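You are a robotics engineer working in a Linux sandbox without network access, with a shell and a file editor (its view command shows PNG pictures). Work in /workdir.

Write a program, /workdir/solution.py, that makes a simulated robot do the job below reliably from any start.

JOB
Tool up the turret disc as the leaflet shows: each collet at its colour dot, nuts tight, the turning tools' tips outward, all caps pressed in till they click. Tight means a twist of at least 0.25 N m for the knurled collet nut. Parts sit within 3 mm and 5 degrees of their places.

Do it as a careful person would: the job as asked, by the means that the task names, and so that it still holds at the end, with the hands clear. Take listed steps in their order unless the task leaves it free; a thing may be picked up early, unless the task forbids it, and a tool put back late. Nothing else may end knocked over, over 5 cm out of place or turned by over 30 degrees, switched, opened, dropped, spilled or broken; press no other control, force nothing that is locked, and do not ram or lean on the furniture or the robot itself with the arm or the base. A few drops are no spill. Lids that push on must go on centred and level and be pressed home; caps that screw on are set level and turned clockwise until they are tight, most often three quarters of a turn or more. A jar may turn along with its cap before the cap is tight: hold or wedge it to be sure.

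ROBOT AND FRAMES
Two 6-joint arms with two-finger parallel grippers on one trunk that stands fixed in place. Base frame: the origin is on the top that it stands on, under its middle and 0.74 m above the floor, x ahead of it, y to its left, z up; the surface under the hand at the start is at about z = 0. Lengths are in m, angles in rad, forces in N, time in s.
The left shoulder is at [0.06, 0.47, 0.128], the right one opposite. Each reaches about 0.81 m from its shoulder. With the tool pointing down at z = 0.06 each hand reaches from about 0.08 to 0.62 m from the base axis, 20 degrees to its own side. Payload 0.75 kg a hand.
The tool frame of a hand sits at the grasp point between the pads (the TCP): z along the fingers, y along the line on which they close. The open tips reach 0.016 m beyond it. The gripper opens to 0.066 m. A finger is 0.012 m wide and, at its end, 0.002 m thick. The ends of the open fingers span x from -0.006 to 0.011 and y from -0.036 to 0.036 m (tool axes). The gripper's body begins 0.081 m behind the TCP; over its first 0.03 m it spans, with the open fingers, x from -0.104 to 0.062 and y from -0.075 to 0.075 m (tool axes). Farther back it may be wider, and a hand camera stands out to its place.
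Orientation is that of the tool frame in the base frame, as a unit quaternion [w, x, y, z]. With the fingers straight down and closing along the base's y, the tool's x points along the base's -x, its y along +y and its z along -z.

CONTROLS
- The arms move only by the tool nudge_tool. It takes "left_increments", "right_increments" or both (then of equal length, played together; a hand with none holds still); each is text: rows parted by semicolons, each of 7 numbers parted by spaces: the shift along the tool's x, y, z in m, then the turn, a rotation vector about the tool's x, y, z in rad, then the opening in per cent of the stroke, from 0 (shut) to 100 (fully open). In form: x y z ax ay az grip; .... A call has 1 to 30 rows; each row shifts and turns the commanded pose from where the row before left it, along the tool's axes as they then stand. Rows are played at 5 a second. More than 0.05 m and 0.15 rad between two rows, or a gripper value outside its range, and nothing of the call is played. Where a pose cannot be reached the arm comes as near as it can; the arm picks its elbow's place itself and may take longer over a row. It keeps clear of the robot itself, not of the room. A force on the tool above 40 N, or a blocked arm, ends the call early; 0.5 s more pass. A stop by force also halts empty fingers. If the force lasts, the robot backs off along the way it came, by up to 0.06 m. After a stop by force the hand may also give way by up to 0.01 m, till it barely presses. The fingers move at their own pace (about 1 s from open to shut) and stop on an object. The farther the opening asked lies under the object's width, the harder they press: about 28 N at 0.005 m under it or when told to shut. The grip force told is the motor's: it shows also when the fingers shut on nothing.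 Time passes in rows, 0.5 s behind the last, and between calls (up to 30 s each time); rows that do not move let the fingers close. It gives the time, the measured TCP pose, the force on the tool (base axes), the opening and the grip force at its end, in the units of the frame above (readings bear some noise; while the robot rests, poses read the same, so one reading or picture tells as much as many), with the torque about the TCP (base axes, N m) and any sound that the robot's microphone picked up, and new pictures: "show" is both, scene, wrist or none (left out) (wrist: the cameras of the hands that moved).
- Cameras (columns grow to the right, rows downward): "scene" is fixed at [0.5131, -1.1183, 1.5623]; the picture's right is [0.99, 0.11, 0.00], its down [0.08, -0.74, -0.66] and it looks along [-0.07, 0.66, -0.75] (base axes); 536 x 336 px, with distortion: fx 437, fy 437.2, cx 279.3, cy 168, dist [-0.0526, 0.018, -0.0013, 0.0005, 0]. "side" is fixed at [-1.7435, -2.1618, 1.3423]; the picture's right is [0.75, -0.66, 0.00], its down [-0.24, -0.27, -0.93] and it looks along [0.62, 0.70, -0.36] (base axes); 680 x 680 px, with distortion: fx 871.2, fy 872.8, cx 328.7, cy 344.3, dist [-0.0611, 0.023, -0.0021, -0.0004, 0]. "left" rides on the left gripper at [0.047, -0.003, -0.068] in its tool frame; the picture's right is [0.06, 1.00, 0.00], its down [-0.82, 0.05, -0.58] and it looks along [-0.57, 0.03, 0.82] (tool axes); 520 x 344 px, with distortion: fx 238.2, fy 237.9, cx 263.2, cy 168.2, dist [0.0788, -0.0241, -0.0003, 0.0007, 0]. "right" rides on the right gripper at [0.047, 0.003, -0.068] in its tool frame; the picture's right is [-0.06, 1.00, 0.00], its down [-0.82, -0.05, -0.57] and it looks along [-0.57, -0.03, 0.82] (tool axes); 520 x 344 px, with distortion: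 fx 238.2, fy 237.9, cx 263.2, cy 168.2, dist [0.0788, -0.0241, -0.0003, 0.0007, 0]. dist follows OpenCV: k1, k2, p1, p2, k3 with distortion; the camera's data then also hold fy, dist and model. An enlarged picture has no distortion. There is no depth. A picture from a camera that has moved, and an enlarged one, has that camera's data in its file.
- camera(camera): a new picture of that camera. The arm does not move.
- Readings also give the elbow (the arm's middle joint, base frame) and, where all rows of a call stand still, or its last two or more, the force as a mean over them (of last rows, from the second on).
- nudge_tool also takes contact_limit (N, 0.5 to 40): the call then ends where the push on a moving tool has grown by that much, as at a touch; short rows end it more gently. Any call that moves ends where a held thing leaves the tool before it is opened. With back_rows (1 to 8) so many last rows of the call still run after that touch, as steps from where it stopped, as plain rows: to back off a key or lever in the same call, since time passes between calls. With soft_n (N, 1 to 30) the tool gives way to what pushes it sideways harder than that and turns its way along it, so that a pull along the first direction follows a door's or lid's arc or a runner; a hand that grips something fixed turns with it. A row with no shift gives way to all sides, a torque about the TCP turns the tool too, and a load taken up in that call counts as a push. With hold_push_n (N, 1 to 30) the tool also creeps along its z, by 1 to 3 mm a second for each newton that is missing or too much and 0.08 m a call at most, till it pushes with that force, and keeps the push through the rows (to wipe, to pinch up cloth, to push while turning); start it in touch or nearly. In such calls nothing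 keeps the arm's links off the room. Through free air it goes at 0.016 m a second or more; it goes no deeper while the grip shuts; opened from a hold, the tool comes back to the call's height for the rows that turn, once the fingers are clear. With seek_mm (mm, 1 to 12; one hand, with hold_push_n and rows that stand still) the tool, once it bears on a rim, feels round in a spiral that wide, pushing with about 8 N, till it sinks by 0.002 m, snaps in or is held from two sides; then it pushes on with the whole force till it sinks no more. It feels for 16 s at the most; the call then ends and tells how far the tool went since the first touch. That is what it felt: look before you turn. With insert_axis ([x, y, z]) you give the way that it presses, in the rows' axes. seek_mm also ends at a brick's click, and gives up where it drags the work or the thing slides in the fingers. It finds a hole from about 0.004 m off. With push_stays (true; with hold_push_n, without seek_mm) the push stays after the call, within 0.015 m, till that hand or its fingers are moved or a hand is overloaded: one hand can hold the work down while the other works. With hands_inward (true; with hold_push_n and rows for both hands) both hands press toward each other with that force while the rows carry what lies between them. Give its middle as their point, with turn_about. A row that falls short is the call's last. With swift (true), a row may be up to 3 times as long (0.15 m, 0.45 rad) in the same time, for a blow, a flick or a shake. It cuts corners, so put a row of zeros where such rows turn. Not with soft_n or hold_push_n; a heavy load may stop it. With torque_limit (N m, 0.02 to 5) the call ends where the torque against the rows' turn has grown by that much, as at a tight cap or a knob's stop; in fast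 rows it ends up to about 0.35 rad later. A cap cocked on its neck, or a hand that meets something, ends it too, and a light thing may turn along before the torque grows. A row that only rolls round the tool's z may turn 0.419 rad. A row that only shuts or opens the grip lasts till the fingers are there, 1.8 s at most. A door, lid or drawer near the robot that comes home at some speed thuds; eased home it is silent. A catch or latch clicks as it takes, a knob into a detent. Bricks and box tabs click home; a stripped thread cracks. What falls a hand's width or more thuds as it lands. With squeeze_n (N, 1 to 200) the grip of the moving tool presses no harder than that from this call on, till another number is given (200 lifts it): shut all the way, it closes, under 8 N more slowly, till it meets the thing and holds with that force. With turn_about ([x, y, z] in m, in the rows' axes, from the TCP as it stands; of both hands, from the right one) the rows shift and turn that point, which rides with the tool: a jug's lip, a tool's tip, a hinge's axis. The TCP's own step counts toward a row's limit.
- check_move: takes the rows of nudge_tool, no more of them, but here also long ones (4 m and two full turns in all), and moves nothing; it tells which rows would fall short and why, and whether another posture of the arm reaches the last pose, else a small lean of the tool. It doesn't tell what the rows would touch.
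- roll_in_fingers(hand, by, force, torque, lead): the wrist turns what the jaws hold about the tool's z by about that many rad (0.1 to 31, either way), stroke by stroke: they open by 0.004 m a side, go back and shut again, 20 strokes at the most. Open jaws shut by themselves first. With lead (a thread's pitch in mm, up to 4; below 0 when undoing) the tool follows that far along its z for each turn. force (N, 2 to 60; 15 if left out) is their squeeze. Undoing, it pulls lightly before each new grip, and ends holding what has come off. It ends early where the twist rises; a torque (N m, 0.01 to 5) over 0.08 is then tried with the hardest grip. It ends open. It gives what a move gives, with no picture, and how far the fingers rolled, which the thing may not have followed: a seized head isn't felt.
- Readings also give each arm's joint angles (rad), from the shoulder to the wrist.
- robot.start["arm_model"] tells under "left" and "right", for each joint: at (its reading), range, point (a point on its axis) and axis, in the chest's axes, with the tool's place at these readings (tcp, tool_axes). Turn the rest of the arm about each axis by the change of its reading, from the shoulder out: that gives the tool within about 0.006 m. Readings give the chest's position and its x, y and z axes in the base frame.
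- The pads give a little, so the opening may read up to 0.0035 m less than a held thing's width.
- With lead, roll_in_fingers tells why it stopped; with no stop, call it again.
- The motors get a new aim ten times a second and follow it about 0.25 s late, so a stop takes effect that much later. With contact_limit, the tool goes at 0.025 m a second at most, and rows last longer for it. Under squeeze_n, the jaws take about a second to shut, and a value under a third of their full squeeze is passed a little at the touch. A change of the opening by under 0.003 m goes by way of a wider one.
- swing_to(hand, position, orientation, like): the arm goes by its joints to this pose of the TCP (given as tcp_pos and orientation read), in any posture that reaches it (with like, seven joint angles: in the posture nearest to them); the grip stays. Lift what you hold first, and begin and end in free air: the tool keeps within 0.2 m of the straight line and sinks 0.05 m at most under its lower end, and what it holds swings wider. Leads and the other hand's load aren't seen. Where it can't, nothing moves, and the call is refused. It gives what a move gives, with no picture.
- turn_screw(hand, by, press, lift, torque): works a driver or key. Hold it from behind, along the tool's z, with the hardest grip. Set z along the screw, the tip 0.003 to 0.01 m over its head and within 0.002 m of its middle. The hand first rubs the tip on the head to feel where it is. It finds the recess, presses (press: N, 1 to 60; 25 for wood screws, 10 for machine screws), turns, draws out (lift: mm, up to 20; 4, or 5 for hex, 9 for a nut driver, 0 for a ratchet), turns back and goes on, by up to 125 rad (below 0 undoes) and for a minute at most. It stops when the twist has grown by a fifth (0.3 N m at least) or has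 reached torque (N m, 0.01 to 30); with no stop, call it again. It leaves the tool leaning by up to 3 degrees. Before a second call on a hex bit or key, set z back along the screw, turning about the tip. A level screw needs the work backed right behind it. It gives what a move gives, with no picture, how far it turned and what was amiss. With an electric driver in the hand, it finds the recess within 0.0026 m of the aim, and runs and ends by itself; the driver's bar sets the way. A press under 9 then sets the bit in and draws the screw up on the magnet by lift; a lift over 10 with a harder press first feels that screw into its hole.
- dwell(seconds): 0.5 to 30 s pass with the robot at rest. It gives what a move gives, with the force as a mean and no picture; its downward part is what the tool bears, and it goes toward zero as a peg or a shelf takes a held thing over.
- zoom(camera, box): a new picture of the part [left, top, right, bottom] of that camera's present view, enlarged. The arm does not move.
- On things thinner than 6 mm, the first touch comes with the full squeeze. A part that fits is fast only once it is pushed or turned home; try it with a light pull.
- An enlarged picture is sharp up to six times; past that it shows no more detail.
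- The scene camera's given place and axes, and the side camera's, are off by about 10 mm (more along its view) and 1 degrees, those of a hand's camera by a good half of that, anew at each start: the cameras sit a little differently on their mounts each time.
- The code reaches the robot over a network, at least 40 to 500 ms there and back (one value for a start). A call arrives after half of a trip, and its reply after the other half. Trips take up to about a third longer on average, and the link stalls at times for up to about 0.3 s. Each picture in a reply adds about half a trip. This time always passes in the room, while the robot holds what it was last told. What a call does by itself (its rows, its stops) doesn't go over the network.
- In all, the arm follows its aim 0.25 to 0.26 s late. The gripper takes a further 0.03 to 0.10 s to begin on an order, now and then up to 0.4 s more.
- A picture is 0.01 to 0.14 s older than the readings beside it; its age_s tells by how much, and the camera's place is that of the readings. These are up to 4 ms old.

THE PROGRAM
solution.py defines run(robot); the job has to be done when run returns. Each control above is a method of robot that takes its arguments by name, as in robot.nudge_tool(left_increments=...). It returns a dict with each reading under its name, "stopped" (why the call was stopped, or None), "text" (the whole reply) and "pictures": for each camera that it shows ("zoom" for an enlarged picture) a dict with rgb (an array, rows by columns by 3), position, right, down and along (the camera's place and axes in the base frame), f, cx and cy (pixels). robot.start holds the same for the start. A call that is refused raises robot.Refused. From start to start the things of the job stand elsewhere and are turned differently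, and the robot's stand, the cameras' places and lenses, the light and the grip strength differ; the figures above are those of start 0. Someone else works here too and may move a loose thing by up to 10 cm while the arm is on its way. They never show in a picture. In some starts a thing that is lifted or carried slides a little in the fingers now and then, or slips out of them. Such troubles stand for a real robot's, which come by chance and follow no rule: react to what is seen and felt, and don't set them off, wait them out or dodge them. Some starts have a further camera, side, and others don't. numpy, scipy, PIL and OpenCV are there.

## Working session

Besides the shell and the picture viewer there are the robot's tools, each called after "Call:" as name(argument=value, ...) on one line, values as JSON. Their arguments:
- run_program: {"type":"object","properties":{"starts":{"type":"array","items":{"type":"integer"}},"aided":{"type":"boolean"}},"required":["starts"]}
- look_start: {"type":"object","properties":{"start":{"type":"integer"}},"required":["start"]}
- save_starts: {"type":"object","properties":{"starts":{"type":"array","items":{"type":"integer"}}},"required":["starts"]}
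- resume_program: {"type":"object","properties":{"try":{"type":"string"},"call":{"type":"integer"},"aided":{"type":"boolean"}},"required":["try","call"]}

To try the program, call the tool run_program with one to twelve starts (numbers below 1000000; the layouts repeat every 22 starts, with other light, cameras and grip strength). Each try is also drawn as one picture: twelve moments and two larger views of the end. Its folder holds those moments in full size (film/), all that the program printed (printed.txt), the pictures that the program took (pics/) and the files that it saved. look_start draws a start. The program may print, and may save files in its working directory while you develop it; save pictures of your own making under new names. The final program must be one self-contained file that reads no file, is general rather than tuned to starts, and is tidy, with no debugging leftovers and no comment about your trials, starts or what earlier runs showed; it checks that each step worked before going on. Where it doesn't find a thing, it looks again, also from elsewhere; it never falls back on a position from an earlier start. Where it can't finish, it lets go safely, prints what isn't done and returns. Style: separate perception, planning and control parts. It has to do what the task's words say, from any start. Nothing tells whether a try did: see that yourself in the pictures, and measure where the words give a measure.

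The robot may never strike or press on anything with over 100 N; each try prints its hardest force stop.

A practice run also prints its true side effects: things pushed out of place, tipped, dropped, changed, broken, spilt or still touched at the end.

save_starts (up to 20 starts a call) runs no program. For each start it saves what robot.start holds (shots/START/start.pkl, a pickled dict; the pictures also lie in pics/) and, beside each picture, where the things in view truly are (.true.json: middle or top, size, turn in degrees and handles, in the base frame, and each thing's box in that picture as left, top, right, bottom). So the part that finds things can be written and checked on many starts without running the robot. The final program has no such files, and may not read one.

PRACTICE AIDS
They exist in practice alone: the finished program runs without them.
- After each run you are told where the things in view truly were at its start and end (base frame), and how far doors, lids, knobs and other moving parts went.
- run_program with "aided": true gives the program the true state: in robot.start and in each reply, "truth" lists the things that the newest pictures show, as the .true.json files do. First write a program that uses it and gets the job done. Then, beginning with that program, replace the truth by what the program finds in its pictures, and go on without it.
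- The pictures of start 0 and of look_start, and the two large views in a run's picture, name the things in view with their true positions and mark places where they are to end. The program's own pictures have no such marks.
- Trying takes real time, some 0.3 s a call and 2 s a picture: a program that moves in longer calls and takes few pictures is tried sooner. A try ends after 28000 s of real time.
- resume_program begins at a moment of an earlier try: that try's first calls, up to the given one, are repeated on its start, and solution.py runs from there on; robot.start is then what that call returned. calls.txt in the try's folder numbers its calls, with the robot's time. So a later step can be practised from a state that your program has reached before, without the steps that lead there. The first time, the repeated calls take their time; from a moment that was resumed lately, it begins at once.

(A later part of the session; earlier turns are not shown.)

```bash
cd /workdir && cat src/a_geometry.py src/k_clearance.py
```

```text
import copy
import itertools
import math
from collections import Counter
from functools import cached_property, lru_cache
from typing import NamedTuple

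import cv2
import numpy as np
from scipy.optimize import linear_sum_assignment
from scipy.spatial import ConvexHull
from scipy.spatial.transform import Rotation

MM = 0.001
DEG = math.pi / 180
X_AXIS, Y_AXIS, UP = np.eye(3)
POINTING_DOWN = np.diag([-1.0, 1, -1, 1])


# =============================================================================
# Geometry
# =============================================================================

def unit(v):
    v = np.asarray(v, float)
    return v / np.maximum(np.linalg.norm(v, axis=-1, keepdims=True), 1e-12)


def rot(vector):
    """Rotation matrix of a rotation vector."""
    return cv2.Rodrigues(np.asarray(vector, float))[0]


def rotvec(matrix):
    return Rotation.from_matrix(matrix).as_rotvec()


def pose(position=(0, 0, 0), axes=np.eye(3)):
    frame = np.eye(4)
    frame[:3, :3] = axes
    frame[:3, 3] = position
    return frame


def shift(x=0.0, y=0.0, z=0.0):
    return pose((x, y, z))


def turn(axis, angle):
    return pose(axes=rot(np.asarray(axis, float) * angle))


def twist(values):
    """Pose from a shift and a rotation vector."""
    return pose(values[:3], rot(values[3:6]))


def untwist(frame):
    return np.concatenate([frame[:3, 3], rotvec(frame[:3, :3])])


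def inverse(frame):
    return pose(-frame[:3, :3].T @ frame[:3, 3], frame[:3, :3].T)


def adjoint(frame):
    """Takes a small twist given in the frame to the same motion given in its parent."""
    axes = frame[:3, :3]
    return np.block([[axes, np.cross(frame[:3, 3], axes, axisb=0, axisc=0)], [np.zeros((3, 3)), axes]])


def apply(frame, points):
    return np.asarray(points) @ frame[:3, :3].T + frame[:3, 3]


def angle_between(a, b):
    return math.acos(np.clip(unit(a) @ unit(b), -1, 1))


def wrap(angle, period=2 * math.pi):
    return (angle + period / 2) % period - period / 2


def ramp(value, start, end):
    """0 up to start, then growing with the square to 1 at end."""
    return np.maximum((value - start) / (end - start), 0) ** 2


def blend(a, b, share):
    """The pose that lies a share of the way along the straight line from a to b."""
    return a @ twist(untwist(inverse(a) @ b) * share)


def swing(a, b):
    """Smallest rotation that takes direction a to direction b."""
    axis = np.cross(unit(a), unit(b))
    if np.linalg.norm(axis) < 1e-9:
        axis = np.cross(a, X_AXIS if abs(unit(a)[0]) < 0.9 else Y_AXIS)
    return rot(unit(axis) * angle_between(a, b))


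def heading(frame):
    return math.atan2(frame[1, 0], frame[0, 0])


def rectangle(half_x, half_y, corner=0.0):
    """Anticlockwise outline, with its corners cut off if asked."""
    x, y, c = half_x, half_y, corner
    if not corner:
        return np.array([(x, y), (-x, y), (-x, -y), (x, -y)])
    return np.array([(x, y - c), (x - c, y), (c - x, y), (-x, y - c),
                     (-x, c - y), (c - x, -y), (x - c, -y), (x, c - y)])


def regular(sides, apothem):
    angles = (np.arange(sides) + 0.5) * 2 * math.pi / sides
    return np.column_stack([np.cos(angles), np.sin(angles)]) * apothem / math.cos(math.pi / sides)


class Solid:
    """A convex piece of a body: its faces' planes, and points along its edges."""

    def __init__(self, corners, colour, spacing):
        hull = ConvexHull(corners)
        planes = np.unique(np.round(hull.equations, 6), axis=0)
        self.normals, self.offsets = planes[:, :3], -planes[:, 3]
        self.corners = corners[hull.vertices]
        self.colour = colour
        skin = [self.corners]
        for face, (ends, beside) in enumerate(zip(hull.simplices, hull.neighbors)):
            for k, other in enumerate(beside):
                if other > face and hull.equations[face, :3] @ hull.equations[other, :3] < 0.999:
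                    a, b = corners[np.delete(ends, k)]
                    skin.append(np.linspace(a, b, int(np.linalg.norm(b - a) / spacing) + 2)[1:-1])
        self.skin = np.vstack(skin)


class Shape:
    """A body as convex solids plus points along the edges that a camera can see.

    The builders take millimetres; everything stored is in metres.
    """

    def __init__(self, spacing=2.0):
        self.spacing = spacing
        self.edges = np.zeros((0, 13))   # point, tangent, the two faces' normals, weight
        self.cones = []                  # round faces, whose outline depends on the view
        self.solids = []
        self.colour = "steel"

    def in_colour(self, colour):
        """Set the colour of the solids that are added next."""
        self.colour = colour
        return self

    def _add(self, points, tangents, normal_a, normal_b, weight):
        columns = np.broadcast_arrays(points * MM, tangents, normal_a, normal_b)
        rows = np.hstack(columns + (np.full((len(points), 1), weight),))
        self.edges = np.vstack([self.edges, rows])

    def line(self, start, end, normal_a, normal_b, weight=1.0):
        start, end = np.asarray(start, float), np.asarray(end, float)
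        count = max(1, round(np.linalg.norm(end - start) / self.spacing))
        steps = (np.arange(count)[:, None] + 0.5) / count
        self._add(start + steps * (end - start), unit(end - start), unit(normal_a), unit(normal_b), weight)
        return self

    def outline(self, corners, z, weight=1.0):
        """A polygon drawn on, or cut into, an upward face."""
        for a, b in zip(corners, np.roll(corners, -1, axis=0)):
            self.line((*a, z), (*b, z), UP, UP, weight)
        return self

    def circle(self, radius, z, centre=(0, 0), faces=((0, 1), (0, 1)), weight=1.0):
        """A ring edge; faces gives the (radial, axial) normals on its two sides."""
        count = max(16, round(2 * math.pi * radius / self.spacing))
        angles = np.arange(count) * 2 * math.pi / count
        radial = np.column_stack([np.cos(angles), np.sin(angles), np.zeros(count)])
        normals = [unit(radial * out + UP * up) for out, up in faces]
        self._add(radial * radius + (*centre, z), np.cross(UP, radial), *normals, weight)
        return self

    def solid(self, corners):
        self.solids.append(Solid(np.asarray(corners, float) * MM, self.colour, 1.5 * self.spacing * MM))
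        return self

    def box(self, xs, ys, zs):
        return self.solid(list(itertools.product(xs, ys, zs)))

    def prism(self, corners, bottom, top, weight=1.0, foot=1.0):
        corners = np.asarray(corners, float)
        following = np.roll(corners, -1, axis=0)
        sides = unit(np.cross(np.pad(following - corners, ((0, 0), (0, 1))), UP))
        for i, (a, b) in enumerate(zip(corners, following)):
            self.line((*a, top), (*b, top), UP, sides[i], weight)
            if foot:
                self.line((*a, bottom), (*b, bottom), -UP, sides[i], weight * foot)
            self.line((*a, bottom), (*a, top), sides[i - 1], sides[i], weight)
        return self.solid([(*c, z) for c in corners for z in (bottom, top)])

    def lathe(self, profile, centre=(0, 0), weight=1.0):
        """A convex turned body; profile lists (radius, z) from the bottom up."""
        profile = np.asarray(profile, float)
        steps = np.diff(profile, axis=0)
        normals = np.vstack([(0, -1), unit(steps[:, ::-1] * (1, -1)), (0, 1)])
        for i, (radius, z) in enumerate(profile):
            self.circle(radius, z, centre, normals[i:i + 2], weight)
        for a, b, normal in zip(profile, profile[1:], normals[1:]):
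            count = round(np.linalg.norm(b - a) / self.spacing)
            if count:
                along = a + (np.arange(count)[:, None] + 0.5) / count * (b - a)
                self.cones.append((along * MM, normal, np.array([*centre, 0]) * MM, weight))
        ring = regular(16, 0.99)
        return self.solid([(*(c * radius + centre), z) for radius, z in profile for c in ring])

    @cached_property
    def corners(self):
        return np.vstack([solid.corners for solid in self.solids])

    @cached_property
    def skin(self):
        return np.vstack([solid.skin for solid in self.solids])

    @cached_property
    def bounds(self):
        return np.array([self.corners.min(axis=0), self.corners.max(axis=0)])

    @cached_property
    def middle(self):
        return self.bounds.mean(axis=0)

    @cached_property
    def radius(self):
        return np.linalg.norm(self.corners - self.middle, axis=1).max()

    def hides(self, points, eye, margin=0.0):
        """Whether the body, grown by margin, lies between the eye and each point."""
        rays = eye - points
        lengths = np.linalg.norm(rays, axis=1)
        rays = rays / lengths[:, None]
        hidden = np.zeros(len(points), bool)
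        for solid in self.solids:
            slope = solid.normals @ rays.T
            slope[np.abs(slope) < 1e-9] = 1e-9
            reach = (solid.offsets[:, None] + margin - solid.normals @ points.T) / slope
            enter = np.where(slope < 0, reach, 0).max(axis=0, initial=0)
            leave = np.where(slope > 0, reach, lengths).min(axis=0)
            leave = np.minimum(leave, lengths)
            hidden |= leave - enter > 1.5 * MM
        return hidden

    @cached_property
    def planes(self):
        """All solids' planes, padded to the same number for each."""
        most = max(len(solid.offsets) for solid in self.solids)
        return np.array([np.resize(np.column_stack([solid.normals, solid.offsets]), (most, 4)) for solid in self.solids])

    def distance_to(self, points):
        """About how far each point is from the body; negative inside."""
        return (self.planes[..., :3] @ points.T - self.planes[..., 3:]).max(axis=1).min(axis=0)

    def seen_from(self, eye):
        """Points, tangents and weights of the edges that are visible from the eye."""
        sight = unit(eye - self.edges[:, :3])
        facing = np.maximum((sight * self.edges[:, 6:9]).sum(1), (sight * self.edges[:, 9:12]).sum(1))
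        rows = [self.edges[facing > 0.03][:, [0, 1, 2, 3, 4, 5, 12]]]
        for along, (out, up), centre, weight in self.cones:
            x, y, z = eye - centre
            radius, height = along[0]
            cosine = (out * radius - up * (z - height)) / (out * math.hypot(x, y) + 1e-12)
            if abs(cosine) < 1:
                for angle in math.atan2(y, x) + np.array([1, -1]) * math.acos(cosine):
                    radial = np.array([math.cos(angle), math.sin(angle), 0])
                    points = centre + along[:, :1] * radial + along[:, 1:] * UP
                    rows.append(np.hstack([points, np.tile([*(out * UP - up * radial), weight], (len(points), 1))]))
        rows = np.vstack(rows)
        rows = rows[~self.hides(rows[:, :3], eye)]
        return rows[:, :3], rows[:, 3:6], rows[:, 6]
# =============================================================================
# Planning: clearance and paths
# =============================================================================

ROOMY = 0.03
TRAVEL_HEIGHT = 0.095


class Obstacles:
    """The table, the given (shape, pose) bodies, and tool poses that have not worked."""

    def __init__(self, bodies, table=True, setbacks=()):
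        self.table, self.setbacks = table, setbacks
        self.bodies = [(shape, inverse(frame), apply(frame, shape.skin)) for shape, frame in bodies]
        self.centres = np.array([apply(frame, shape.middle) for shape, frame in bodies]).reshape(-1, 3)
        self.radii = np.array([shape.radius for shape, _ in bodies])

    def clearance(self, shape, frame):
        """The smallest gap between a shape and the obstacles, counted up to ROOMY."""
        corners, back = apply(frame, shape.corners), inverse(frame)
        gap = min(ROOMY, corners[:, 2].min()) if self.table else ROOMY
        bounds = shape.distance_to(apply(back, self.centres)) - self.radii
        for i in np.argsort(bounds):
            if bounds[i] > gap or gap < -ROOMY / 10:
                break
            other, into, skin = self.bodies[i]
            local = apply(back, skin)
            local = local[((local > shape.bounds[0] - gap) & (local < shape.bounds[1] + gap)).all(axis=1)]
            gap = min(gap, other.distance_to(apply(into, corners)).min(), shape.distance_to(local).min(initial=gap))
        return gap

    def wariness(self, tools):
        """A cost for each tool pose that is like one that has not worked."""
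        costs = np.zeros(len(tools))
        for failed in self.setbacks:
            local = inverse(failed) @ tools
            costs += 2 * ((np.linalg.norm(local[:, :3, 3], axis=1) < 0.02) & (local[:, 2, 2] > 0.95) & (local[:, 1, 1] > 0.8))
        return costs

    def clearance_along(self, moving, tools):
        """The smallest gap over some tool poses; moving lists (shape, pose in the tool)."""
        gap = ROOMY
        for tool in tools:
            for shape, frame in moving:
                gap = min(gap, self.clearance(shape, tool @ frame))
            if gap < 0:
                break
        return gap


def line(start, end, step=0.012):
    count = int(np.linalg.norm(end[:3, 3] - start[:3, 3]) / step) + 2
    return [blend(start, end, share) for share in np.linspace(0, 1, count)]


def arc(chain, start, end, step=0.06):
    """Tool poses on the way that the joints take from one pose to another."""
    a, b = chain.joints_for(start), chain.joints_for(end)
    count = int((np.abs(b - a) * (1, 1, 0.8, 0.5, 0.5, 0.3)).max() / step) + 2
    return [chain.links(q)[2] for q in np.linspace(a, b, count)]


def raised(chain, tool, height):
    """The pose lifted, and drawn in toward the shoulder as far as the arm's length needs."""
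    tool = shift(z=height) @ tool
    inward = unit((chain.shoulder - tool[:3, 3]) * (1, 1, 0))
    for _ in range(20):
        if chain.stretch(tool) > 0.97:
            tool = shift(*inward * 0.01) @ tool
    return tool


def plan_path(chain, obstacles, moving, start, end, lowest):
    """Waypoints, joined by joint moves, that lead from start to end with room to spare; or None.

    All but short ways keep the hand and its load above the given height.
    """
    at_ends = np.array([min(0.018, obstacles.clearance_along(moving, [tool])) for tool in (start, end)])

    def is_clear(a, b, share=1.0):
        for tool in arc(chain, a, b)[1:]:
            away = np.array([np.linalg.norm(tool[:3, 3] - place[:3, 3]) for place in (start, end)])
            need = min(0.018, *(at_ends - 0.2 * np.abs(at_ends) - MM + 0.1 * away))
            if obstacles.clearance_along(moving, [tool]) < min(need, share * need):
                return False
        return True

    def above(tool, level):
        rise = level - min(apply(tool @ frame, shape.corners)[:, 2].min() for shape, frame in moving)
        return [raised(chain, tool, rise)] if rise > 0.01 else []

    if np.abs(chain.joints_for(start) - chain.joints_for(end)).max() < 0.2 and is_clear(start, end):
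        return [end]
    for share, level in itertools.product((1, 0.4, 0.1), (lowest, 0.14, 0.19, 0.24, 0.29)):
        out, back = above(start, max(level, lowest)), above(end, max(level, lowest))
        between = (start[:3, 3] + end[:3, 3]) / 2
        upright = raised(chain, pose(between * (1, 1, 0), POINTING_DOWN[:3, :3]), level + 0.1)
        for stops in (out + back, out + [upright] + back):
            if all(is_clear(p, q, share) for p, q in zip([start] + stops, stops + [end])):
                return stops + [end]
    return None
```

```bash
cd /workdir && cat tmp/e14.py && cat runs/034_start134/dev.txt | head -80 && cat tmp/ed.py tmp/rv.py tmp/t44.py
```

```text
def run(robot):
    crew,_=make_crew(robot); arm=crew.arms[0]; ch=arm.chain; rng=np.random.default_rng(1); OUT=[]
    try:
      for trial in range(14):
        while True:
            az=rng.uniform(-1.0,0.2); r=rng.uniform(0.33,0.54); p=rng.choice([0,0,10,25,45])*DEG
            T=shift(ch.shoulder[0]+r*math.cos(az),ch.shoulder[1]+r*math.sin(az),0.18)@turn(UP,az+rng.uniform(-2,2))@turn(Y_AXIS,p)@POINTING_DOWN
            if ch.strain(T)<0.8 and ch.strain(shift(z=.05)@T)<1.5 and T[1,3]>0.08 and lowest_point(T)>0.15: break
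        foot=apply(inverse(T),T[:3,3]-UP*0.03); off=shift(*rng.normal(size=2)*1.2*MM); far=raised(ch,shift(*rng.normal(size=2)*.025)@T,.055)
        for v in 'ABDE':
            arm.move([far,raised(ch,T,.053)]); arm.move([shift(z=.02)@T],straight=True,speed=.07); G=off@T; rows=[]
            rad=unit((T[:3,3]-ch.shoulder)*(1,1,0)); tan=np.cross(UP,rad)
            def note_():
                e=apply(arm.tool,foot)-apply(G,foot); rows.append((e@rad/MM,e@tan/MM,e[2]/MM,np.linalg.norm(rotvec(arm.tool[:3,:3]@G[:3,:3].T))/DEG)); return -e
            for k in range(16):
                e=note_(); short=-e[2]; across=e*(1,1,0)
                if short<-2.5*MM: break
                adv=4*MM
                if v=='A' and short>.5*MM: adv=np.clip(short-5*MM,.5*MM,5*MM) if np.linalg.norm(across)>.7*MM and k<12 else min(5*MM,short+.5*MM)
                if v in 'AB': arm.nudge(across-UP*adv); continue
                part=across if v=='E' else rad*(across@rad)
                W=ch.links(arm.command)[0][3]; lever=apply(arm.reading,foot)-W
                w=np.cross(lever,part)/(lever@lever); rest=across-UP*adv-np.cross(w,lever)
                arm.steer(shift(*(W+rest))@pose(axes=rot(w))@shift(*-W))
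            OUT.append((trial,v,rows)); say(trial,v,'p%d r%.2f'%(p/DEG,r),' '.join('%.1f,%.1f,%.0f'%x[:3] for x in rows),'tilt %.1f>%.1f'%(rows[0][3],rows[-1][3]))
    except (Exception,Abort): traceback.print_exc()
    savelog()
    for v in 'ABDE':
        rs=[np.array(r) for t,u,r in OUT if u==v]
        at=np.array([[np.interp(2,-r[:,2],r[:,k]) for k in (0,1,3)] for r in rs]); n=np.hypot(*at[:,:2].T)
        print(v,'calls',np.mean([len(r) for r in rs]),'rad',np.sqrt((at[:,0]**2).mean()).round(2),'tan',np.sqrt((at[:,1]**2).mean()).round(2),np.sort(n),'tilt',at[:,2].max().round(1))
[8] 0 A p0 r0.42 -0.8,-1.3,21 -0.1,-1.3,18 0.2,-1.4,14 -0.1,-0.5,9 -0.0,-0.4,5 0.0,-0.2,-0 0.3,0.6,-3 tilt 0.2>0.9
[17] 0 B p0 r0.42 -0.7,-0.7,18 -0.1,-0.8,17 0.5,-1.0,14 -0.1,-1.0,8 -0.8,-0.5,4 0.1,-0.5,2 0.4,0.5,-0 0.2,0.6,-4 tilt 0.2>0.7
[27] 0 D p0 r0.42 0.9,-2.1,21 -0.6,-1.9,17 0.3,-0.3,14 -0.6,0.3,10 0.0,0.8,7 -0.2,0.5,3 -0.7,0.6,-0 0.2,0.3,-2 -0.1,0.5,-6 tilt 0.4>1.1
[36] 0 E p0 r0.42 -2.2,-1.8,18 0.1,-1.0,16 0.9,-1.1,14 -0.5,0.3,7 0.1,0.4,6 -0.3,0.2,2 0.6,0.3,-0 -0.0,0.3,-4 tilt 0.1>1.1
[44] 1 A p10 r0.40 -2.1,1.1,17 -0.9,0.5,15 0.2,-0.4,12 0.6,-0.7,8 0.4,-0.1,5 0.3,-0.1,-0 -0.6,0.3,-4 tilt 0.3>0.5
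[53] 1 B p10 r0.40 -0.7,-0.2,19 0.0,0.9,17 0.1,0.9,13 0.4,0.8,10 -0.5,0.7,5 0.0,0.7,2 -0.5,-0.7,-2 0.4,-0.7,-5 tilt 0.3>0.7
[61] 1 D p10 r0.40 -0.9,0.6,18 0.1,0.4,15 0.3,0.2,12 0.1,0.3,8 -0.6,0.4,3 0.4,-0.1,1 0.5,0.0,-3 tilt 0.3>0.5
[70] 1 E p10 r0.40 -1.3,1.9,18 -1.0,-0.3,15 0.0,-0.4,9 0.4,-0.4,7 0.3,-0.4,2 0.3,0.1,2 -0.2,0.1,-1 -0.2,0.2,-5 tilt 0.5>0.7
[77] 2 A p45 r0.39 2.9,-2.9,20 0.4,-0.6,11 -0.0,-0.5,7 0.4,-0.0,3 -0.6,1.2,-0 -0.2,0.7,-3 tilt 0.5>0.2
[85] 2 B p45 r0.39 1.2,-1.6,20 0.8,-1.0,15 -0.1,-0.6,11 0.2,0.0,7 -0.2,0.1,4 0.4,-0.1,-0 0.5,0.4,-5 tilt 0.2>0.2
[93] 2 D p45 r0.39 2.3,-1.7,22 0.1,-3.1,15 -1.0,-1.4,10 0.3,-0.2,8 0.6,0.6,4 -1.1,1.0,-0 -0.1,0.9,-4 tilt 0.6>0.1
[101] 2 E p45 r0.39 0.8,-1.6,17 0.9,-1.8,14 -0.7,-0.6,10 -0.5,-0.2,7 -0.2,0.0,2 0.2,0.4,-1 0.2,0.2,-5 tilt 0.4>0.7
[108] 3 A p0 r0.34 -1.4,1.3,17 0.4,-0.6,14 -0.3,-0.5,9 0.4,-0.5,3 0.2,-0.6,-0 0.0,-0.3,-4 tilt 0.3>0.2
[116] 3 B p0 r0.34 -1.6,1.3,17 0.3,1.5,15 0.7,1.3,11 0.1,-0.6,7 -0.0,-0.7,3 0.5,-0.5,-2 -0.1,-0.3,-6 tilt 0.4>0.3
[124] 3 D p0 r0.34 0.8,1.9,17 -0.7,0.4,16 -0.2,-0.4,12 -0.4,-0.3,7 0.6,-1.0,3 -0.2,-0.8,-1 -0.1,-0.7,-4 tilt 0.3>0.4
[132] 3 E p0 r0.34 -1.8,1.6,19 0.5,1.8,14 0.3,-0.3,12 -0.1,1.4,7 -0.5,1.1,4 0.1,-0.6,-0 0.9,-0.8,-5 tilt 0.3>1.3
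[141] 4 A p45 r0.44 -1.9,0.6,19 -0.7,0.1,18 0.5,-0.9,16 1.0,-1.1,13 -0.6,-0.3,6 0.2,-0.6,3 0.6,-0.5,-0 0.1,-0.5,-4 tilt 0.4>1.4
[150] 4 B p45 r0.44 -1.5,-1.4,22 0.1,-1.0,20 0.2,0.5,16 -0.6,0.6,12 0.4,0.3,8 0.4,0.2,4 0.1,0.1,-0 0.2,0.5,-4 tilt 0.4>0.7
[159] 4 D p45 r0.44 -1.8,-0.8,22 0.2,-0.9,17 0.7,-0.9,14 -0.7,-0.4,11 0.5,0.3,7 -0.4,0.6,2 0.4,0.2,-1 -0.4,0.3,-6 tilt 0.4>0.8
[168] 4 E p45 r0.44 -2.0,0.0,20 0.3,-0.8,16 -0.0,-0.9,13 -0.3,-0.6,11 0.6,-0.1,6 0.6,0.2,4 -0.6,0.6,1 -0.5,0.5,-3 tilt 0.3>1.3
[175] 5 A p25 r0.37 -0.5,-0.0,20 -0.1,-0.5,15 0.4,-0.6,9 -0.3,-0.4,5 0.2,-0.6,0 0.0,-0.1,-4 tilt 0.4>0.5
[183] 5 B p25 r0.37 -0.8,0.1,20 -0.3,-0.0,16 0.6,-0.0,12 -0.8,0.6,7 -0.1,0.1,3 1.0,-0.3,-0 -0.2,-0.1,-5 tilt 0.5>0.2
[191] 5 D p25 r0.37 -1.0,0.3,19 0.8,-0.1,15 0.1,-0.1,11 -0.5,0.2,7 -0.4,-0.0,3 1.1,0.0,-0 -0.1,0.2,-5 tilt 0.3>0.2
[199] 5 E p25 r0.37 -0.7,-0.0,20 -0.3,-0.5,16 0.2,-0.3,13 -0.3,0.7,8 -0.1,-0.2,5 0.4,-0.1,0 0.5,-0.5,-4 tilt 0.2>0.3
[206] 6 A p25 r0.39 1.6,-0.7,19 0.4,-0.5,13 -0.6,0.2,8 0.4,-0.1,4 -0.6,0.4,-2 0.4,0.5,-4 tilt 0.1>0.2
[214] 6 B p25 r0.39 -0.9,-0.3,18 0.1,-0.5,17 0.6,-0.6,12 -0.1,-0.1,7 0.0,0.1,4 0.2,0.3,1 -0.9,0.3,-3 tilt 0.5>0.2
[222] 6 D p25 r0.39 -0.4,-0.7,19 0.5,-0.5,16 0.6,-0.6,12 -0.7,-0.4,8 0.4,-0.1,5 -0.0,0.1,2 -0.1,0.3,-3 tilt 0.4>0.3
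[230] 6 E p25 r0.39 -0.5,-0.3,18 -0.1,-0.3,16 -0.0,-0.2,12 0.6,-0.4,8 0.2,-0.4,4 -0.2,0.2,-0 0.6,0.2,-4 tilt 0.2>0.4
[240] 7 A p10 r0.47 2.5,-1.1,13 0.3,-1.6,9 0.0,1.3,6 -0.3,1.3,4 -0.1,1.3,4 -0.1,1.2,4 0.3,-0.4,4 0.2,-0.8,-1 0.2,-0.8,-4 tilt 1.0>0.6
[247] 7 B p10 r0.47 0.3,0.7,14 1.0,-0.2,11 -0.9,-0.3,7 0.2,-0.2,5 -0.6,-0.4,-0 -0.2,-0.3,-3 tilt 0.6>0.6
[254] 7 D p10 r0.47 0.9,0.9,14 0.2,0.7,10 0.4,-0.2,6 0.1,-0.3,1 -0.8,0.1,-2 0.0,-0.2,-5 tilt 1.0>1.0
[261] 7 E p10 r0.47 0.4,-1.1,15 0.4,0.2,13 0.3,0.1,8 -0.0,0.3,4 0.3,0.2,0 -0.1,0.2,-3 tilt 0.8>0.8
[269] 8 A p45 r0.37 -2.4,0.3,20 0.5,-0.5,14 0.9,-0.7,10 0.5,-0.5,6 -0.5,0.0,0 0.7,-0.5,-4 tilt 0.6>0.6
[277] 8 B p45 r0.37 -0.7,-0.4,19 0.0,-0.3,15 0.7,-0.2,11 -0.2,0.1,7 0.4,-0.3,3 -0.2,0.8,-1 -0.3,0.6,-5 tilt 0.2>0.3
[285] 8 D p45 r0.37 -1.4,0.8,20 0.7,-0.2,16 -0.2,-0.6,12 -0.3,-0.8,8 0.1,-1.2,3 -1.2,-0.7,-1 0.5,-1.4,-5 tilt 0.3>0.6
[293] 8 E p45 r0.37 -1.5,-0.4,19 0.3,-1.0,15 0.6,-0.7,12 0.3,0.0,8 -0.5,0.4,4 0.5,0.1,-1 -0.2,0.3,-4 tilt 0.3>0.2
[301] 9 A p10 r0.39 1.4,-0.1,20 0.3,-0.5,15 0.3,-0.4,11 -0.4,-0.6,5 0.1,-0.3,4 0.2,0.8,-1 0.2,0.7,-3 tilt 0.5>0.5
[309] 9 B p10 r0.39 1.1,0.0,20 0.2,0.3,15 0.7,0.2,12 0.4,0.3,8 -0.4,0.4,4 0.5,-0.1,0 -0.2,0.1,-4 tilt 0.1>0.1
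[318] 9 D p10 r0.39 1.5,1.6,20 0.8,0.3,17 -1.2,-0.1,12 0.2,-0.4,9 0.0,-0.2,5 0.3,-0.8,1 0.6,-0.6,-2 -1.0,-0.6,-8 tilt 0.4>0.6
[326] 9 E p10 r0.39 1.5,-0.2,19 0.3,-0.3,14 0.9,-0.2,10 0.1,-0.1,6 0.0,-0.1,2 0.4,-0.4,-1 -0.2,0.6,-6 tilt 0.1>1.0
[335] 10 A p45 r0.40 2.8,-1.7,21 0.3,-0.9,15 -0.1,0.5,10 -0.2,0.4,7 -0.2,0.4,3 0.4,-0.1,1 -0.5,0.2,-0 -0.0,-0.0,-3 tilt 0.2>1.0
[344] 10 B p45 r0.40 1.7,-1.4,23 0.6,-1.0,18 0.3,-0.7,13 -0.8,-0.3,8 0.6,0.2,7 0.7,-0.3,4 -0.8,0.4,-1 -0.0,0.3,-4 tilt 0.4>0.6
[353] 10 D p45 r0.40 0.5,0.6,19 1.1,-0.2,16 0.5,-0.1,11 -0.6,-0.3,7 -0.7,-0.6,6 0.2,-0.5,5 0.8,-0.1,2 -0.3,0.1,-3 tilt 0.4>0.8
[362] 10 E p45 r0.40 -0.5,-0.2,20 -0.3,-0.3,15 0.3,-0.4,12 0.1,-0.6,10 0.3,-0.5,6 0.5,-0.2,3 -0.1,-0.6,-1 -0.2,0.1,-5 tilt 0.3>0.4
[370] 11 A p0 r0.41 -1.5,-0.8,19 0.1,-0.2,16 0.3,0.7,12 -0.0,0.8,7 0.0,0.7,5 -0.3,0.6,-0 -0.6,0.3,-4 tilt 0.6>0.1
[378] 11 B p0 r0.41 -0.4,-0.2,18 -0.1,-0.3,15 0.2,-0.3,11 -0.4,-0.3,7 0.2,-0.3,4 0.1,-0.2,1 0.6,0.0,-3 tilt 0.4>0.4
[386] 11 D p0 r0.41 -1.9,-0.7,18 0.5,-0.7,15 0.3,-0.5,11 -0.2,-0.6,7 0.2,-0.6,5 -0.2,-0.6,0 -0.8,-0.6,-4 tilt 0.5>0.6
[394] 11 E p0 r0.41 -1.3,-1.3,19 -0.6,-1.3,13 0.1,0.7,9 -0.1,0.6,5 -0.1,-0.5,3 0.3,-0.3,-0 -0.2,-0.4,-4 tilt 0.4>0.5
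[402] 12 A p10 r0.42 -2.2,1.8,16 -0.0,1.9,15 -0.4,2.0,10 -0.3,-0.3,5 0.3,-0.3,2 -0.5,-0.5,-1 1.0,-0.3,-3 tilt 0.8>0.4
[411] 12 B p10 r0.42 -2.9,3.7,16 -1.3,0.4,16 0.7,-0.4,14 0.1,-0.5,10 0.2,-0.4,6 -0.1,-0.3,3 0.2,-0.4,-1 0.4,-0.6,-5 tilt 0.7>0.5
[418] 12 D p10 r0.42 -2.4,3.2,15 -0.1,2.3,10 0.1,0.3,7 -0.1,-0.4,3 -0.5,-0.5,-1 0.5,-0.5,-3 tilt 0.9>0.3
[425] 12 E p10 r0.42 -2.6,3.8,16 0.1,-0.1,13 0.6,-0.2,10 -0.6,-0.3,5 -0.5,-0.5,2 0.0,-0.6,-3 tilt 0.6>0.9
[433] 13 A p0 r0.45 -0.6,-1.3,19 0.4,0.4,14 0.3,0.2,9 -0.6,0.2,2 0.4,0.4,1 1.1,0.3,-0 0.2,0.3,-5 tilt 0.4>0.5
[440] 13 B p0 r0.45 0.1,-0.0,15 -0.3,0.1,9 0.2,-0.0,7 0.3,0.1,3 -0.6,0.1,-2 -0.4,0.2,-5 tilt 0.7>0.7
[449] 13 D p0 r0.45 0.7,0.2,21 -0.1,0.2,16 0.5,0.3,12 0.4,-0.5,8 -0.3,-1.4,6 -0.5,-1.1,1 -0.1,-1.1,-2 -0.4,0.5,-6 tilt 0.3>0.7
[457] 13 E p0 r0.45 0.4,0.4,18 0.3,-0.0,13 0.2,-0.3,10 -0.3,-0.1,4 -0.2,-0.4,2 0.1,-0.1,-2 0.3,0.6,-6 tilt 0.7>0.6
def sub(path,*pairs):
    path='/workdir/src/'+path if '/' not in path else path
    s=open(path).read()
    for a,b in pairs:
        assert s.count(a)==1,(path,a,s.count(a))
        s=s.replace(a,b)
    open(path,'w').write(s)
exec(open('/workdir/tmp/dev.py').read())
KINDS={k.name:k for k in [DISC,PLATE,RACK,LEAFLET,MAST,ARM_BASE,*PARTS]}
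class Run:
    def __init__(s,name):
        s.dir='/workdir/runs/'+name; s.D=D=pickle.load(open(s.dir+'/log.pkl','rb'))
        files=sorted((f for f in glob.glob(s.dir+'/pics/*.png') if int(os.path.basename(f).split('_')[0])>0),key=lambda f:int(os.path.basename(f).split('_')[0]))
        calls=[c for c in D['log'] if c[4]]; files=files[len(files)-len(calls):] if len(files)>len(calls) else files
        s.files={c[0]:f for c,f in zip(calls,files)}; s.log={c[0]:c for c in D['log']}
        s.chains={k:Chain(D['start'],k) for k in('left','right')}
        if D['states']:
            for c,d in zip(s.chains.values(),list(D['states'].values())[-1]['arms']): c.errors=d['errors']; c.camera_gains=d['gains']; c.calibrated=True
    def reply(s,n):
        r=dict(s.D['start'])
        for k in range(n-6,n+1):
            if k in s.log: r.update(s.log[k][3])
        return r
    def side(s,n): return s.log[n][2]['camera']
    def view(s,n):
        c=s.log[n]; p=dict(list(c[4].values())[0],rgb=cv2.imread(s.files[n])[:,:,::-1].copy())
        return HandView(p,s.chains[s.side(n)],s.reply(n))
    def tool(s,n,side=None):
        c=s.chains[side or s.side(n)]; r=c.read_tool(s.reply(n)); return c.true_tool(r,c.joints_for(r))
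    def state(s,n): return s.D['states'][max(k for k in s.D['states'] if k<=n)]
    def world(s,n):
        S=s.state(n); W=World(s.chains.values()); W.things=[Thing(KINDS[k],d['frame']) for k,d in S['things']]; W.on_table=S['on_table']
        for t,(k,d) in zip(W.things,S['things']): vars(t).update(d)
        return W
    def notes(s,tag): return sorted(int(os.path.basename(f)[1:5]) for f in glob.glob(s.dir+'/n*_%s.png'%tag))
    def held(s,n):
        S=s.state(n); a=S['arms'][s.side(n)=='right']
        return (KINDS[S['things'][a['held']][0]],a['grip'],a['grasp']) if a['held'] is not None else (None,None,None)
def big(view,items,scale=2,crop=None):
    im=(np.clip((view.rgb[:,:,::-1]/255.)**0.6,0,1)*255).astype(np.uint8)
    im=cv2.resize(im,None,fx=scale,fy=scale,interpolation=cv2.INTER_CUBIC)
    for k,(shape,F) in enumerate(items):
        for u,v in (outline_in(view,shape,inverse(view.frame)@F)[1]+.5)*scale-.5: cv2.circle(im,(int(round(u)),int(round(v))),1,[(0,0,255),(0,255,255),(255,0,255)][k%3],-1)
    return im
exec(open('/workdir/tmp/rv.py').read())
np.set_printoptions(precision=1,suppress=True,linewidth=200)
R=Run(sys.argv[1]); a,b=int(sys.argv[2]),int(sys.argv[3]); side=sys.argv[4] if len(sys.argv)>4 else 'left'; ch=R.chains[side]
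prev=None; ref=R.tool(b,side)
for k in range(a,b+1):
    c=R.log[k]; r=R.reply(k); rows=c[2].get(side+'_increments',''); T=R.tool(k,side); q=ch.joints_for(ch.read_tool(r))
    M=np.eye(4)
    for x in rows.split(';') if rows else []:
        v=np.array(x.split(),float); M=M@pose(v[:3],rot(v[3:6]))
    if prev is not None:
        print(k,c[1][:5],'%2d'%len(rows.split(';')),'cmd',prev[0][:3,:3]@M[:3,3]*1000,prev[0][:3,:3]@rotvec(M[:3,:3])/DEG,'got',(T-prev[0])[:3,3]*1000,rotvec(T[:3,:3]@prev[0][:3,:3].T)/DEG,'dq',(q-prev[1])*1000,'pos',T[:3,3]*1000,'F',np.array(r[side+'_wrist_force']),c[3].get('stopped') or '')
    prev=T,q
print(q/DEG)
```

```bash
cd /workdir && cat runs/033_start136/dev.txt | cut -c1-260 | tail -150
```

```text
[309]  seat disc 0.58/85 [-0.7 -0.2  0. ]
[318]  lower False (0.3, 0) 1.7,2.3,48 1.0,1.5,42 1.2,-0.2,39 0.4,-0.7,37 0.2,-0.6,36 -0.4,-0.8,34 1.7,-0.6,33 1.9,-0.2,30 1.5,0.3,30(10N)
[323]  held 0.54/208 [ 0.4  0.2 -0.3] [ 0.3  0.2 -0.2]
[324]  seat disc 0.61/83 [-0.6  0.1  0.4]
[332]  lower False (0.3, 0) 0.3,0.8,39 0.9,-0.4,34 1.0,-1.0,32 1.4,-0.7,30 1.0,-0.1,30 1.0,-0.2,30 1.1,-0.2,30(6N) 1.4,-0.3,30(9N)
[338]  held 0.55/209 [0.1 0.3 0.3] [ 0.3  0.5 -0.3]
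[339]  seat disc 0.60/86 [-0.5 -0.1  0.2]
[358]  lower True (0.3, 0) 1.5,-0.6,47 0.1,-0.7,39 0.1,-0.8,39 -0.5,-0.6,38 -0.4,0.8,38 -0.2,0.9,38 -0.2,1.0,39 0.3,1.0,39 0.7,0.9,39 0.6,-0.0,39 2.4,-1.2,37 0.3,0.3,30 0.5,0.2,29 0.6,-0.1,25 0.8,-0.1,21 1.2,0.1,16 1.2,0.1,10 1.2,-0.2,4 1.3,-0.0,0(4N)
[364]  done 0.60/228 h0.1 [ 0.2 -1. ] tilt 0.1
[364] pick collet holder [559.1 373.4  36.8] up 1.0 l p0 h37 w46 c0.0 o62
[366]  pre 0.65 [-0.1 -1.4 -0.6]
[371]  grabbed gap 45.8 [-1.4 -0.2 -0.5  0.3  0.7 -0. ]
[376] insert the collet holder at station 2 l p0 h38 w46 c0.0 o62
[379]  held 0.39/191 [ 1.1 -0.7 -0. ] [-0.3  0.3  0. ]
[380]  seat disc 0.75/81 [-0.5  0.5  0.1]
[393]  lower True (0.3, 0) 0.2,-2.4,44 -0.7,-1.7,37 -0.7,-1.9,37 0.3,0.6,39 1.0,2.8,38 -0.3,-0.1,33 0.0,0.4,30 0.4,0.5,28 0.1,0.0,24 0.3,0.4,18 0.8,0.5,9 0.6,0.5,2 0.6,0.4,1(6N)
[399]  done 0.66/232 h0.5 [-0.5  0.5] tilt 0.4
[399] pick collet holder [210.  582.8  36.4] up 1.0 l p0 h37 w46 c0.0 o62
[402]  pre 0.66 [ 0.1 -0.3 -0.5]
[407]  grabbed gap 45.8 [-0.7  0.6 -1.1 -0.4  0.5 -0.1]
[411] insert the collet holder at station 7 l p0 h38 w46 c0.0 o62
[413]  held 0.52/188 [ 2.5  0.2 -0.3] [ 0.6  1.1 -0.3]
[414]  seat disc 0.70/237 [-0.1  0.   0.5]
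[427]  lower True (0.3, 0) -1.1,1.0,38 -0.1,1.9,37 -0.2,0.8,36 0.5,1.0,36 0.8,1.1,35 0.9,1.0,34 0.3,0.2,30 -0.5,1.6,29 -0.1,1.5,27 -0.0,1.4,21 -0.2,1.0,12 -0.0,0.9,5 0.5,0.8,0(8N)
[433]  done 0.69/232 h-0.7 [-0.2  0.4] tilt 0.1
[433] pick turning holder [420.1 549.8  36.9] up 1.0 l p0 h37 w46 c0.0 o62
[435]  pre 0.69 [ 0.4 -0.9 -0.4]
[440]  grabbed gap 45.8 [-1.1 -0.9  0.7  0.2  0.5 -0.1]
[444] insert the turning holder at station 5 l p0 h36 w46 c0.1 o62
[446]  held 0.55/144 [ 0.5 -0.2 -0.1] [-0.1  0.1  0.2]
[447]  seat disc 0.78/52 [-0.  -0.9 -0.1]
[456]  lower True (0.3, 0) 0.0,-0.4,41 0.7,-0.6,28 0.6,-0.3,20 0.5,-0.2,16 0.6,-0.3,11 0.7,-0.4,5 0.8,-0.6,1 0.8,-0.7,1(5N) 1.0,-0.8,1(10N)
[462]  done 0.48/192 h0.3 [ 0.2 -0.3] tilt 0.5
[462] pick turning holder [477.3 181.1  37.1] up 1.0 l p0 h54 w32 c0.0 o48
[464]  pre 0.69 [-0.9 -0.8  0.2]
[471]  grabbed gap 31.6 [ 0.7 -0.6  0.6  0.3 -1.2  0.5]
[475] insert the turning holder at station 1 l p-1 h53 w32 c0.0 o48
[477]  held 0.52/149 [ 0.9 -0.2  0.2] [-0.5 -0.3 -0.3]
[478]  seat disc 0.54/96 [-0.3  0.3 -0.1]
[488]  lower True (0.3, 0) -1.0,-1.3,46 1.1,-0.6,45 -0.2,0.1,40 0.3,0.2,36 0.1,0.1,32 0.6,-0.0,30 0.3,0.0,25 0.2,-0.0,16 0.3,-0.2,9 0.3,-0.1,1(5N)
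[494]  done 0.64/193 h0.7 [-0.6 -0.1] tilt 0.4
[494] pick red collet [360.2 -78.4  35.2] up 1.0 r p-9 h27 w25 c0.0 o41
[497]  pre 0.69 [0.5 0.3 0.5]
[501]  grabbed gap 23.8 [ 3.1 -1.6 -1.5  0.3  0.7 -0.2]
[506] insert the red collet at station 2 r p-9 h28 w25 c0.1 o41
[508]  held 0.55/120 [-0.2  0.1 -0.8] [-0.3  0.1  0.1]
[509]  seat disc 0.67/239 [-0.1  0.3 -0.9]
[510]  seat collet holder 0.53/206 [ 0.  -0.   0.2]
[511]  lower False (0.3, 0) -1.9,2.3,25
[514]  held 0.59/119 [ 0.3 -0.1 -1. ] [-0.2  0.3  0.1]
[515]  seat disc 0.67/254 [-0.2  0.2 -0.6]
[516]  seat collet holder 0.53/202 [0.1 0.  0.2]
[532]  lower True (0.3, 0) -0.8,-1.9,36 -0.2,-1.0,33 -0.8,-0.3,30 -0.8,0.1,30 -0.6,0.5,30 -0.4,0.5,30 -0.2,0.6,31 0.7,0.4,32 2.4,0.2,29 0.0,0.4,23 0.1,0.4,21 0.5,0.3,19 0.8,0.3,12 0.9,-0.5,8 0.4,-0.3,1(5N) 0.5,-0.3,1(10N)
[539]  done 0.70/152 h0.4 [ 0.4 -0. ] tilt 0.4
[539] pick yellow collet [ 348.6 -152.7   35.2] up 1.0 r p25 h28 w25 c0.1 o41
[541]  pre 0.79 [-0.9 -0.4  0. ]
[548]  grabbed gap 23.8 [ 0.3 -0.7  0.4  0.1  0.  -0. ]
[551] insert the yellow collet at station 4 r p25 h27 w25 c1.3 o41
[554]  held 0.82/96 [ 0.4 -0.6  0.3] [-0.2  1.4 -0.2]
[555]  seat disc 0.69/207 [-0.5 -0.4 -1.3]
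[556]  seat collet holder 0.60/34 [ 0.6 -0.9  0. ]
[569]  lower True (0.3, 0) 0.9,1.5,37 0.4,1.0,34 0.4,0.6,31 0.8,-1.0,31 0.5,-1.3,30 0.3,-1.3,30 -0.1,-0.5,30 1.0,-0.0,24 -0.7,-0.1,22 -0.8,-0.4,18 0.5,-0.2,8 0.1,-0.2,2 -0.1,0.2,-0(6N)
[576]  done 0.77/154 h-0.6 [ 0.3 -0.7] tilt 0.6
[576] pick green collet [ 337.7 -227.3   35.1] up 1.0 l p-59 h22 w25 c2.6 o41
[581]  pre 0.55 [  6.6 -10.9   0.3]
[581] pick green collet [ 344.4 -238.3   35.4] up 1.0 r p29 h16 w25 c0.9 o41
[585]  pre 0.25 [-3.8  7.6  0. ]
[585] TROUBLE the green collet is not where it was seen
[611] pick green collet [ 337.5 -226.7   36.1] up 1.0 l p-59 h22 w25 c2.5 o41
[615]  pre 0.55 [ 4.4 -8.9  0.6]
[615] pick green collet [ 341.9 -235.5   36.7] up 1.0 r p29 h16 w25 c0.7 o41
[620]  pre 0.66 [-5.1  9.7  0.2]
[620] pick green collet [ 336.8 -225.9   36.9] up 1.0 r p29 h20 w25 c0.3 o41
[622]  pre 0.68 [ 1.2 -1.9 -0.5]
[627]  grabbed gap 23.8 [ 0.1  1.1 -0.2  0.  -0.2 -0.2]
[631] set down [100. 180.   0.] up 1.0 r p29 h20 w25 c0.8 o41
[634]  held 0.76/92 [-1.3 -0.   2.1] [0.  0.2 0. ]
[652] pick green collet [100.1 186.7  17.5] up 1.0 l p0 h27 w25 c0.0 o41
[655]  pre 0.71 [ 1.9  2.5 -0. ]
[660]  grabbed gap 23.5 [ 1.   0.8  1.1 -0.1  0.8  0.3]
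[664] insert the green collet at station 7 l p0 h25 w25 c0.2 o41
[666]  held 0.50/131 [-0.2  0.1 -0.4] [0.4 0.2 0. ]
[667]  seat disc 0.77/106 [-0.3 -0.2  0.2]
[668]  seat collet holder 0.50/168 [ 0.4 -0.  -1.1]
[679]  lower True (0.3, 0) -0.9,-0.4,38 0.2,-0.8,34 -0.0,-0.9,30 0.0,-0.9,29 -0.1,-0.1,28 1.6,0.2,26 -0.4,0.1,21 0.2,0.5,18(4N) 0.9,0.2,10 0.4,0.4,3(4N) 0.5,0.4,1(13N)
[686]  done 0.66/173 h0.8 [0.2 0.3] tilt 1.3
[686] pick spot drill [429.1 -67.1  36.5] up 1.0 r p-14 h45 w8 c0.1 o24
[689]  pre 0.61 [-0.1 -0.1 -0. ]
[694]  grabbed gap 6.7 [ 1.4  0.3  2.7  0.1 -0.3 -0. ]
[698] insert the spot drill at station 2 r p-15 h42 w8 c0.1 o24
[700]  held 0.85/49 [ 0.5 -0.2 -0.2] [-0.   0.6  0. ]
[701]  seat disc 0.65/236 [-0.  -0.   0.1]
[702]  seat red collet 0.64/153 [0.3 0.2 0.6]
[716]  lower True (0.3, 0) 1.0,-0.9,53 0.2,0.6,49 0.3,0.7,46 0.6,0.8,45 1.0,0.9,43 0.1,1.1,40 -0.3,-0.0,39 0.6,-0.5,39 -0.1,-0.3,35 -0.4,-0.3,32 1.0,-0.3,30 0.9,-0.2,24 0.2,-0.1,15 0.5,-0.0,9
[722]  done 0.66/44 h0.8 [0.4 0.1] tilt 0.4
[722] pick twist drill [ 421.8 -114.7   41. ] up 1.0 r p29 h51 w10 c0.3 o26
[724]  pre 0.64 [-3.1 -1.2 -0. ]
[730]  grabbed gap 8.7 [-0.2 -0.9  0.7 -0.4  0.1 -0.4]
[734] insert the twist drill at station 4 r p30 h51 w10 c1.1 o26
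[737]  held 0.57/6 [0.1 0.  2.4] [ 0.  -0.3  0. ]
[738]  seat disc 0.77/306 [-0.7 -0.7 -0.7]
[739]  seat yellow collet 0.88/19 [ 0.8 -0.5 -0. ]
[751]  lower True (0.3, 0) -0.5,0.2,47 0.7,0.2,43 0.5,1.1,41 1.0,1.4,37 0.9,1.2,33 0.4,1.1,30 0.1,0.6,26 0.1,0.8,18 -0.2,1.1,14 -0.9,1.1,10 -0.7,0.8,4 -0.8,0.8,1
[757]  done 0.23/54 h0.2 [0.4 0. ] tilt 0.4
[763]  done 0.38/108 h0.7 [0.4 0. ] tilt 0.3
[763] pick reamer [ 415.  -162.5   39.5] up 1.0 r p59 h61 w12 c0.8 o28
[767]  pre 0.61 [-3.8 -0.2 -0. ]
[772]  grabbed gap 10.7 [ 1.2 -1.   0.1  0.2 -0.1  0.1]
[776] insert the reamer at station 7 r p59 h62 w12 c3.8 o28
[780]  held 0.65/41 [ 0.5 -0.5  2.3] [0.  0.1 0.1]
[781]  seat disc 0.90/38 [-1.7 -1.  -0. ]
[782]  seat green collet 0.48/82 [ 0.4 -0.6  0.1]
[783]  lower False (0.3, 0) -0.4,-2.8,34
[786]  held 0.74/40 [-0.7 -0.6  0.8] [ 0.  -0.5  0.1]
[787]  seat disc 0.91/48 [-1.5 -0.8 -0. ]
[788]  seat green collet 0.49/100 [ 0.5 -0.7  0.1]
[794]  lower False (0.3, 0) 2.0,-0.3,40 2.9,0.6,39 1.8,1.5,42 0.6,-0.1,45 -1.5,0.2,47 -1.9,1.3,49
[796]  held 0.70/41 [ 1.5 -0.8 -0.6] [0.  0.2 0.1]
[797]  seat disc 0.91/42 [-1.5 -0.9 -0. ]
[798]  seat green collet 0.52/91 [ 0.5 -0.6 -0.1]
[809]  lower False (0.3, 0) 2.0,-0.2,49 1.9,0.3,47 0.1,1.6,46 0.5,1.6,47 -0.5,-0.3,47 -0.9,-0.3,43 -0.3,-0.9,38 -0.4,-1.0,35 -0.3,-1.1,32 -0.3,-1.2,29 -0.1,-1.3,23
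[813]  held 0.75/41 [-0.5 -0.3 -0. ] [0.  0.2 0. ]
[814]  seat disc 0.92/47 [-1.5 -0.8 -0. ]
[815]  seat green collet 0.67/102 [-0.2 -1.  -0.3]
[817]  lower False (1.5, 0) 5.1,-0.5,40 3.8,-1.3,35
[820]  held 0.77/41 [-1.2 -0.5  0.3] [ 0.  -0.3  0.1]
[821]  seat disc 0.91/42 [-1.6 -1.1 -0. ]
[822]  seat green collet 0.68/97 [-0.2 -1.  -0.4]
[834]  lower True (-1.1, 0) 0.2,-2.4,46 -0.6,-2.5,43 -2.5,1.6,43 -1.2,0.5,37 -1.2,0.5,34 -1.1,0.3,30 -1.2,-0.1,25 -1.0,-0.7,18 -1.3,-0.6,14 -1.8,0.3,7 -1.9,0.0,-1
[840]  done 0.68/57 h-0.2 [-1.2  0. ] tilt 0.1
[840] pick nut [ 95.1 -82.5  15. ] up 1.0 l p-4 h5 w41 c0.1 o58
[844]  pre 0.72 [-1.6  0.9 -0.1]
[849]  grabbed gap 40.6 [ 1.  -1.2  1.1  0.1  1.1  0.1]
[854] insert the nut at station 7 l p-3 h4 w41 c0.2 o58
[857]  held 0.46/114 [-1.   0.1  0.4] [ 0.1 -0.1 -0. ]
[858]  seat disc 0.75/114 [-0.2 -0.2  0.4]
[859]  seat collet holder 0.51/196 [ 0.8 -0.  -0.9]
[872]  lower True (0.3, 0) -1.4,-0.4,77 -0.8,-0.1,72 -0.6,-0.3,68 0.8,0.0,61 -0.5,0.1,52 0.4,-0.1,45 1.0,-0.2,37 1.1,-0.4,29 0.6,-0.4,24 -0.4,-0.0,19 0.1,-0.1,14 -0.3,-0.2,11 -0.7,-0.3,6(10N)
[878]  done 0.61/179 h4.9 [0.6 0.4] tilt 0.4
[880]  done 0.48/167 h7.2 [ 0.7 -0. ] tilt 0.3
[889]   stroke 150 tz 0.04 [ 7.7 -8.3 -1.7] gap 40.9 [316.8 205.6 120.3] 1233
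[895]   stroke 150 tz 0.11 [ 4.9 -5.7  1.9] gap 40.9 [316.1 205.2 123. ] 1257
[901]   stroke 150 tz 0.07 [ 6.6 -7.   1.6] gap 40.9 [315.1 204.8 121.3] 1282
[907]   stroke 150 tz 0.07 [ 4.6 -6.4  3.7] gap 40.3 [314.8 204.4 121. ] 1310
[913]   stroke 150 tz 0.09 [ 3.4 -3.2  0.8] gap 40.0 [314.5 204.5 119.9] 1335
[918]      stopped in row 14 (left hand): the torque grew by the amount asked; th
[918]   stroke -59 tz -0.01 [-3.4  3.6  0.3] gap 40.0 [320.2 206.  119.2] 1354
[918] first stop 15 stopped in row 14 (left hand): the torque grew by the amount asked; the commanded pose is now the measured one
[919] rest -0.01
[925]  done 0.83/157 h0.5 [0.4 0.4] tilt 0.2
```

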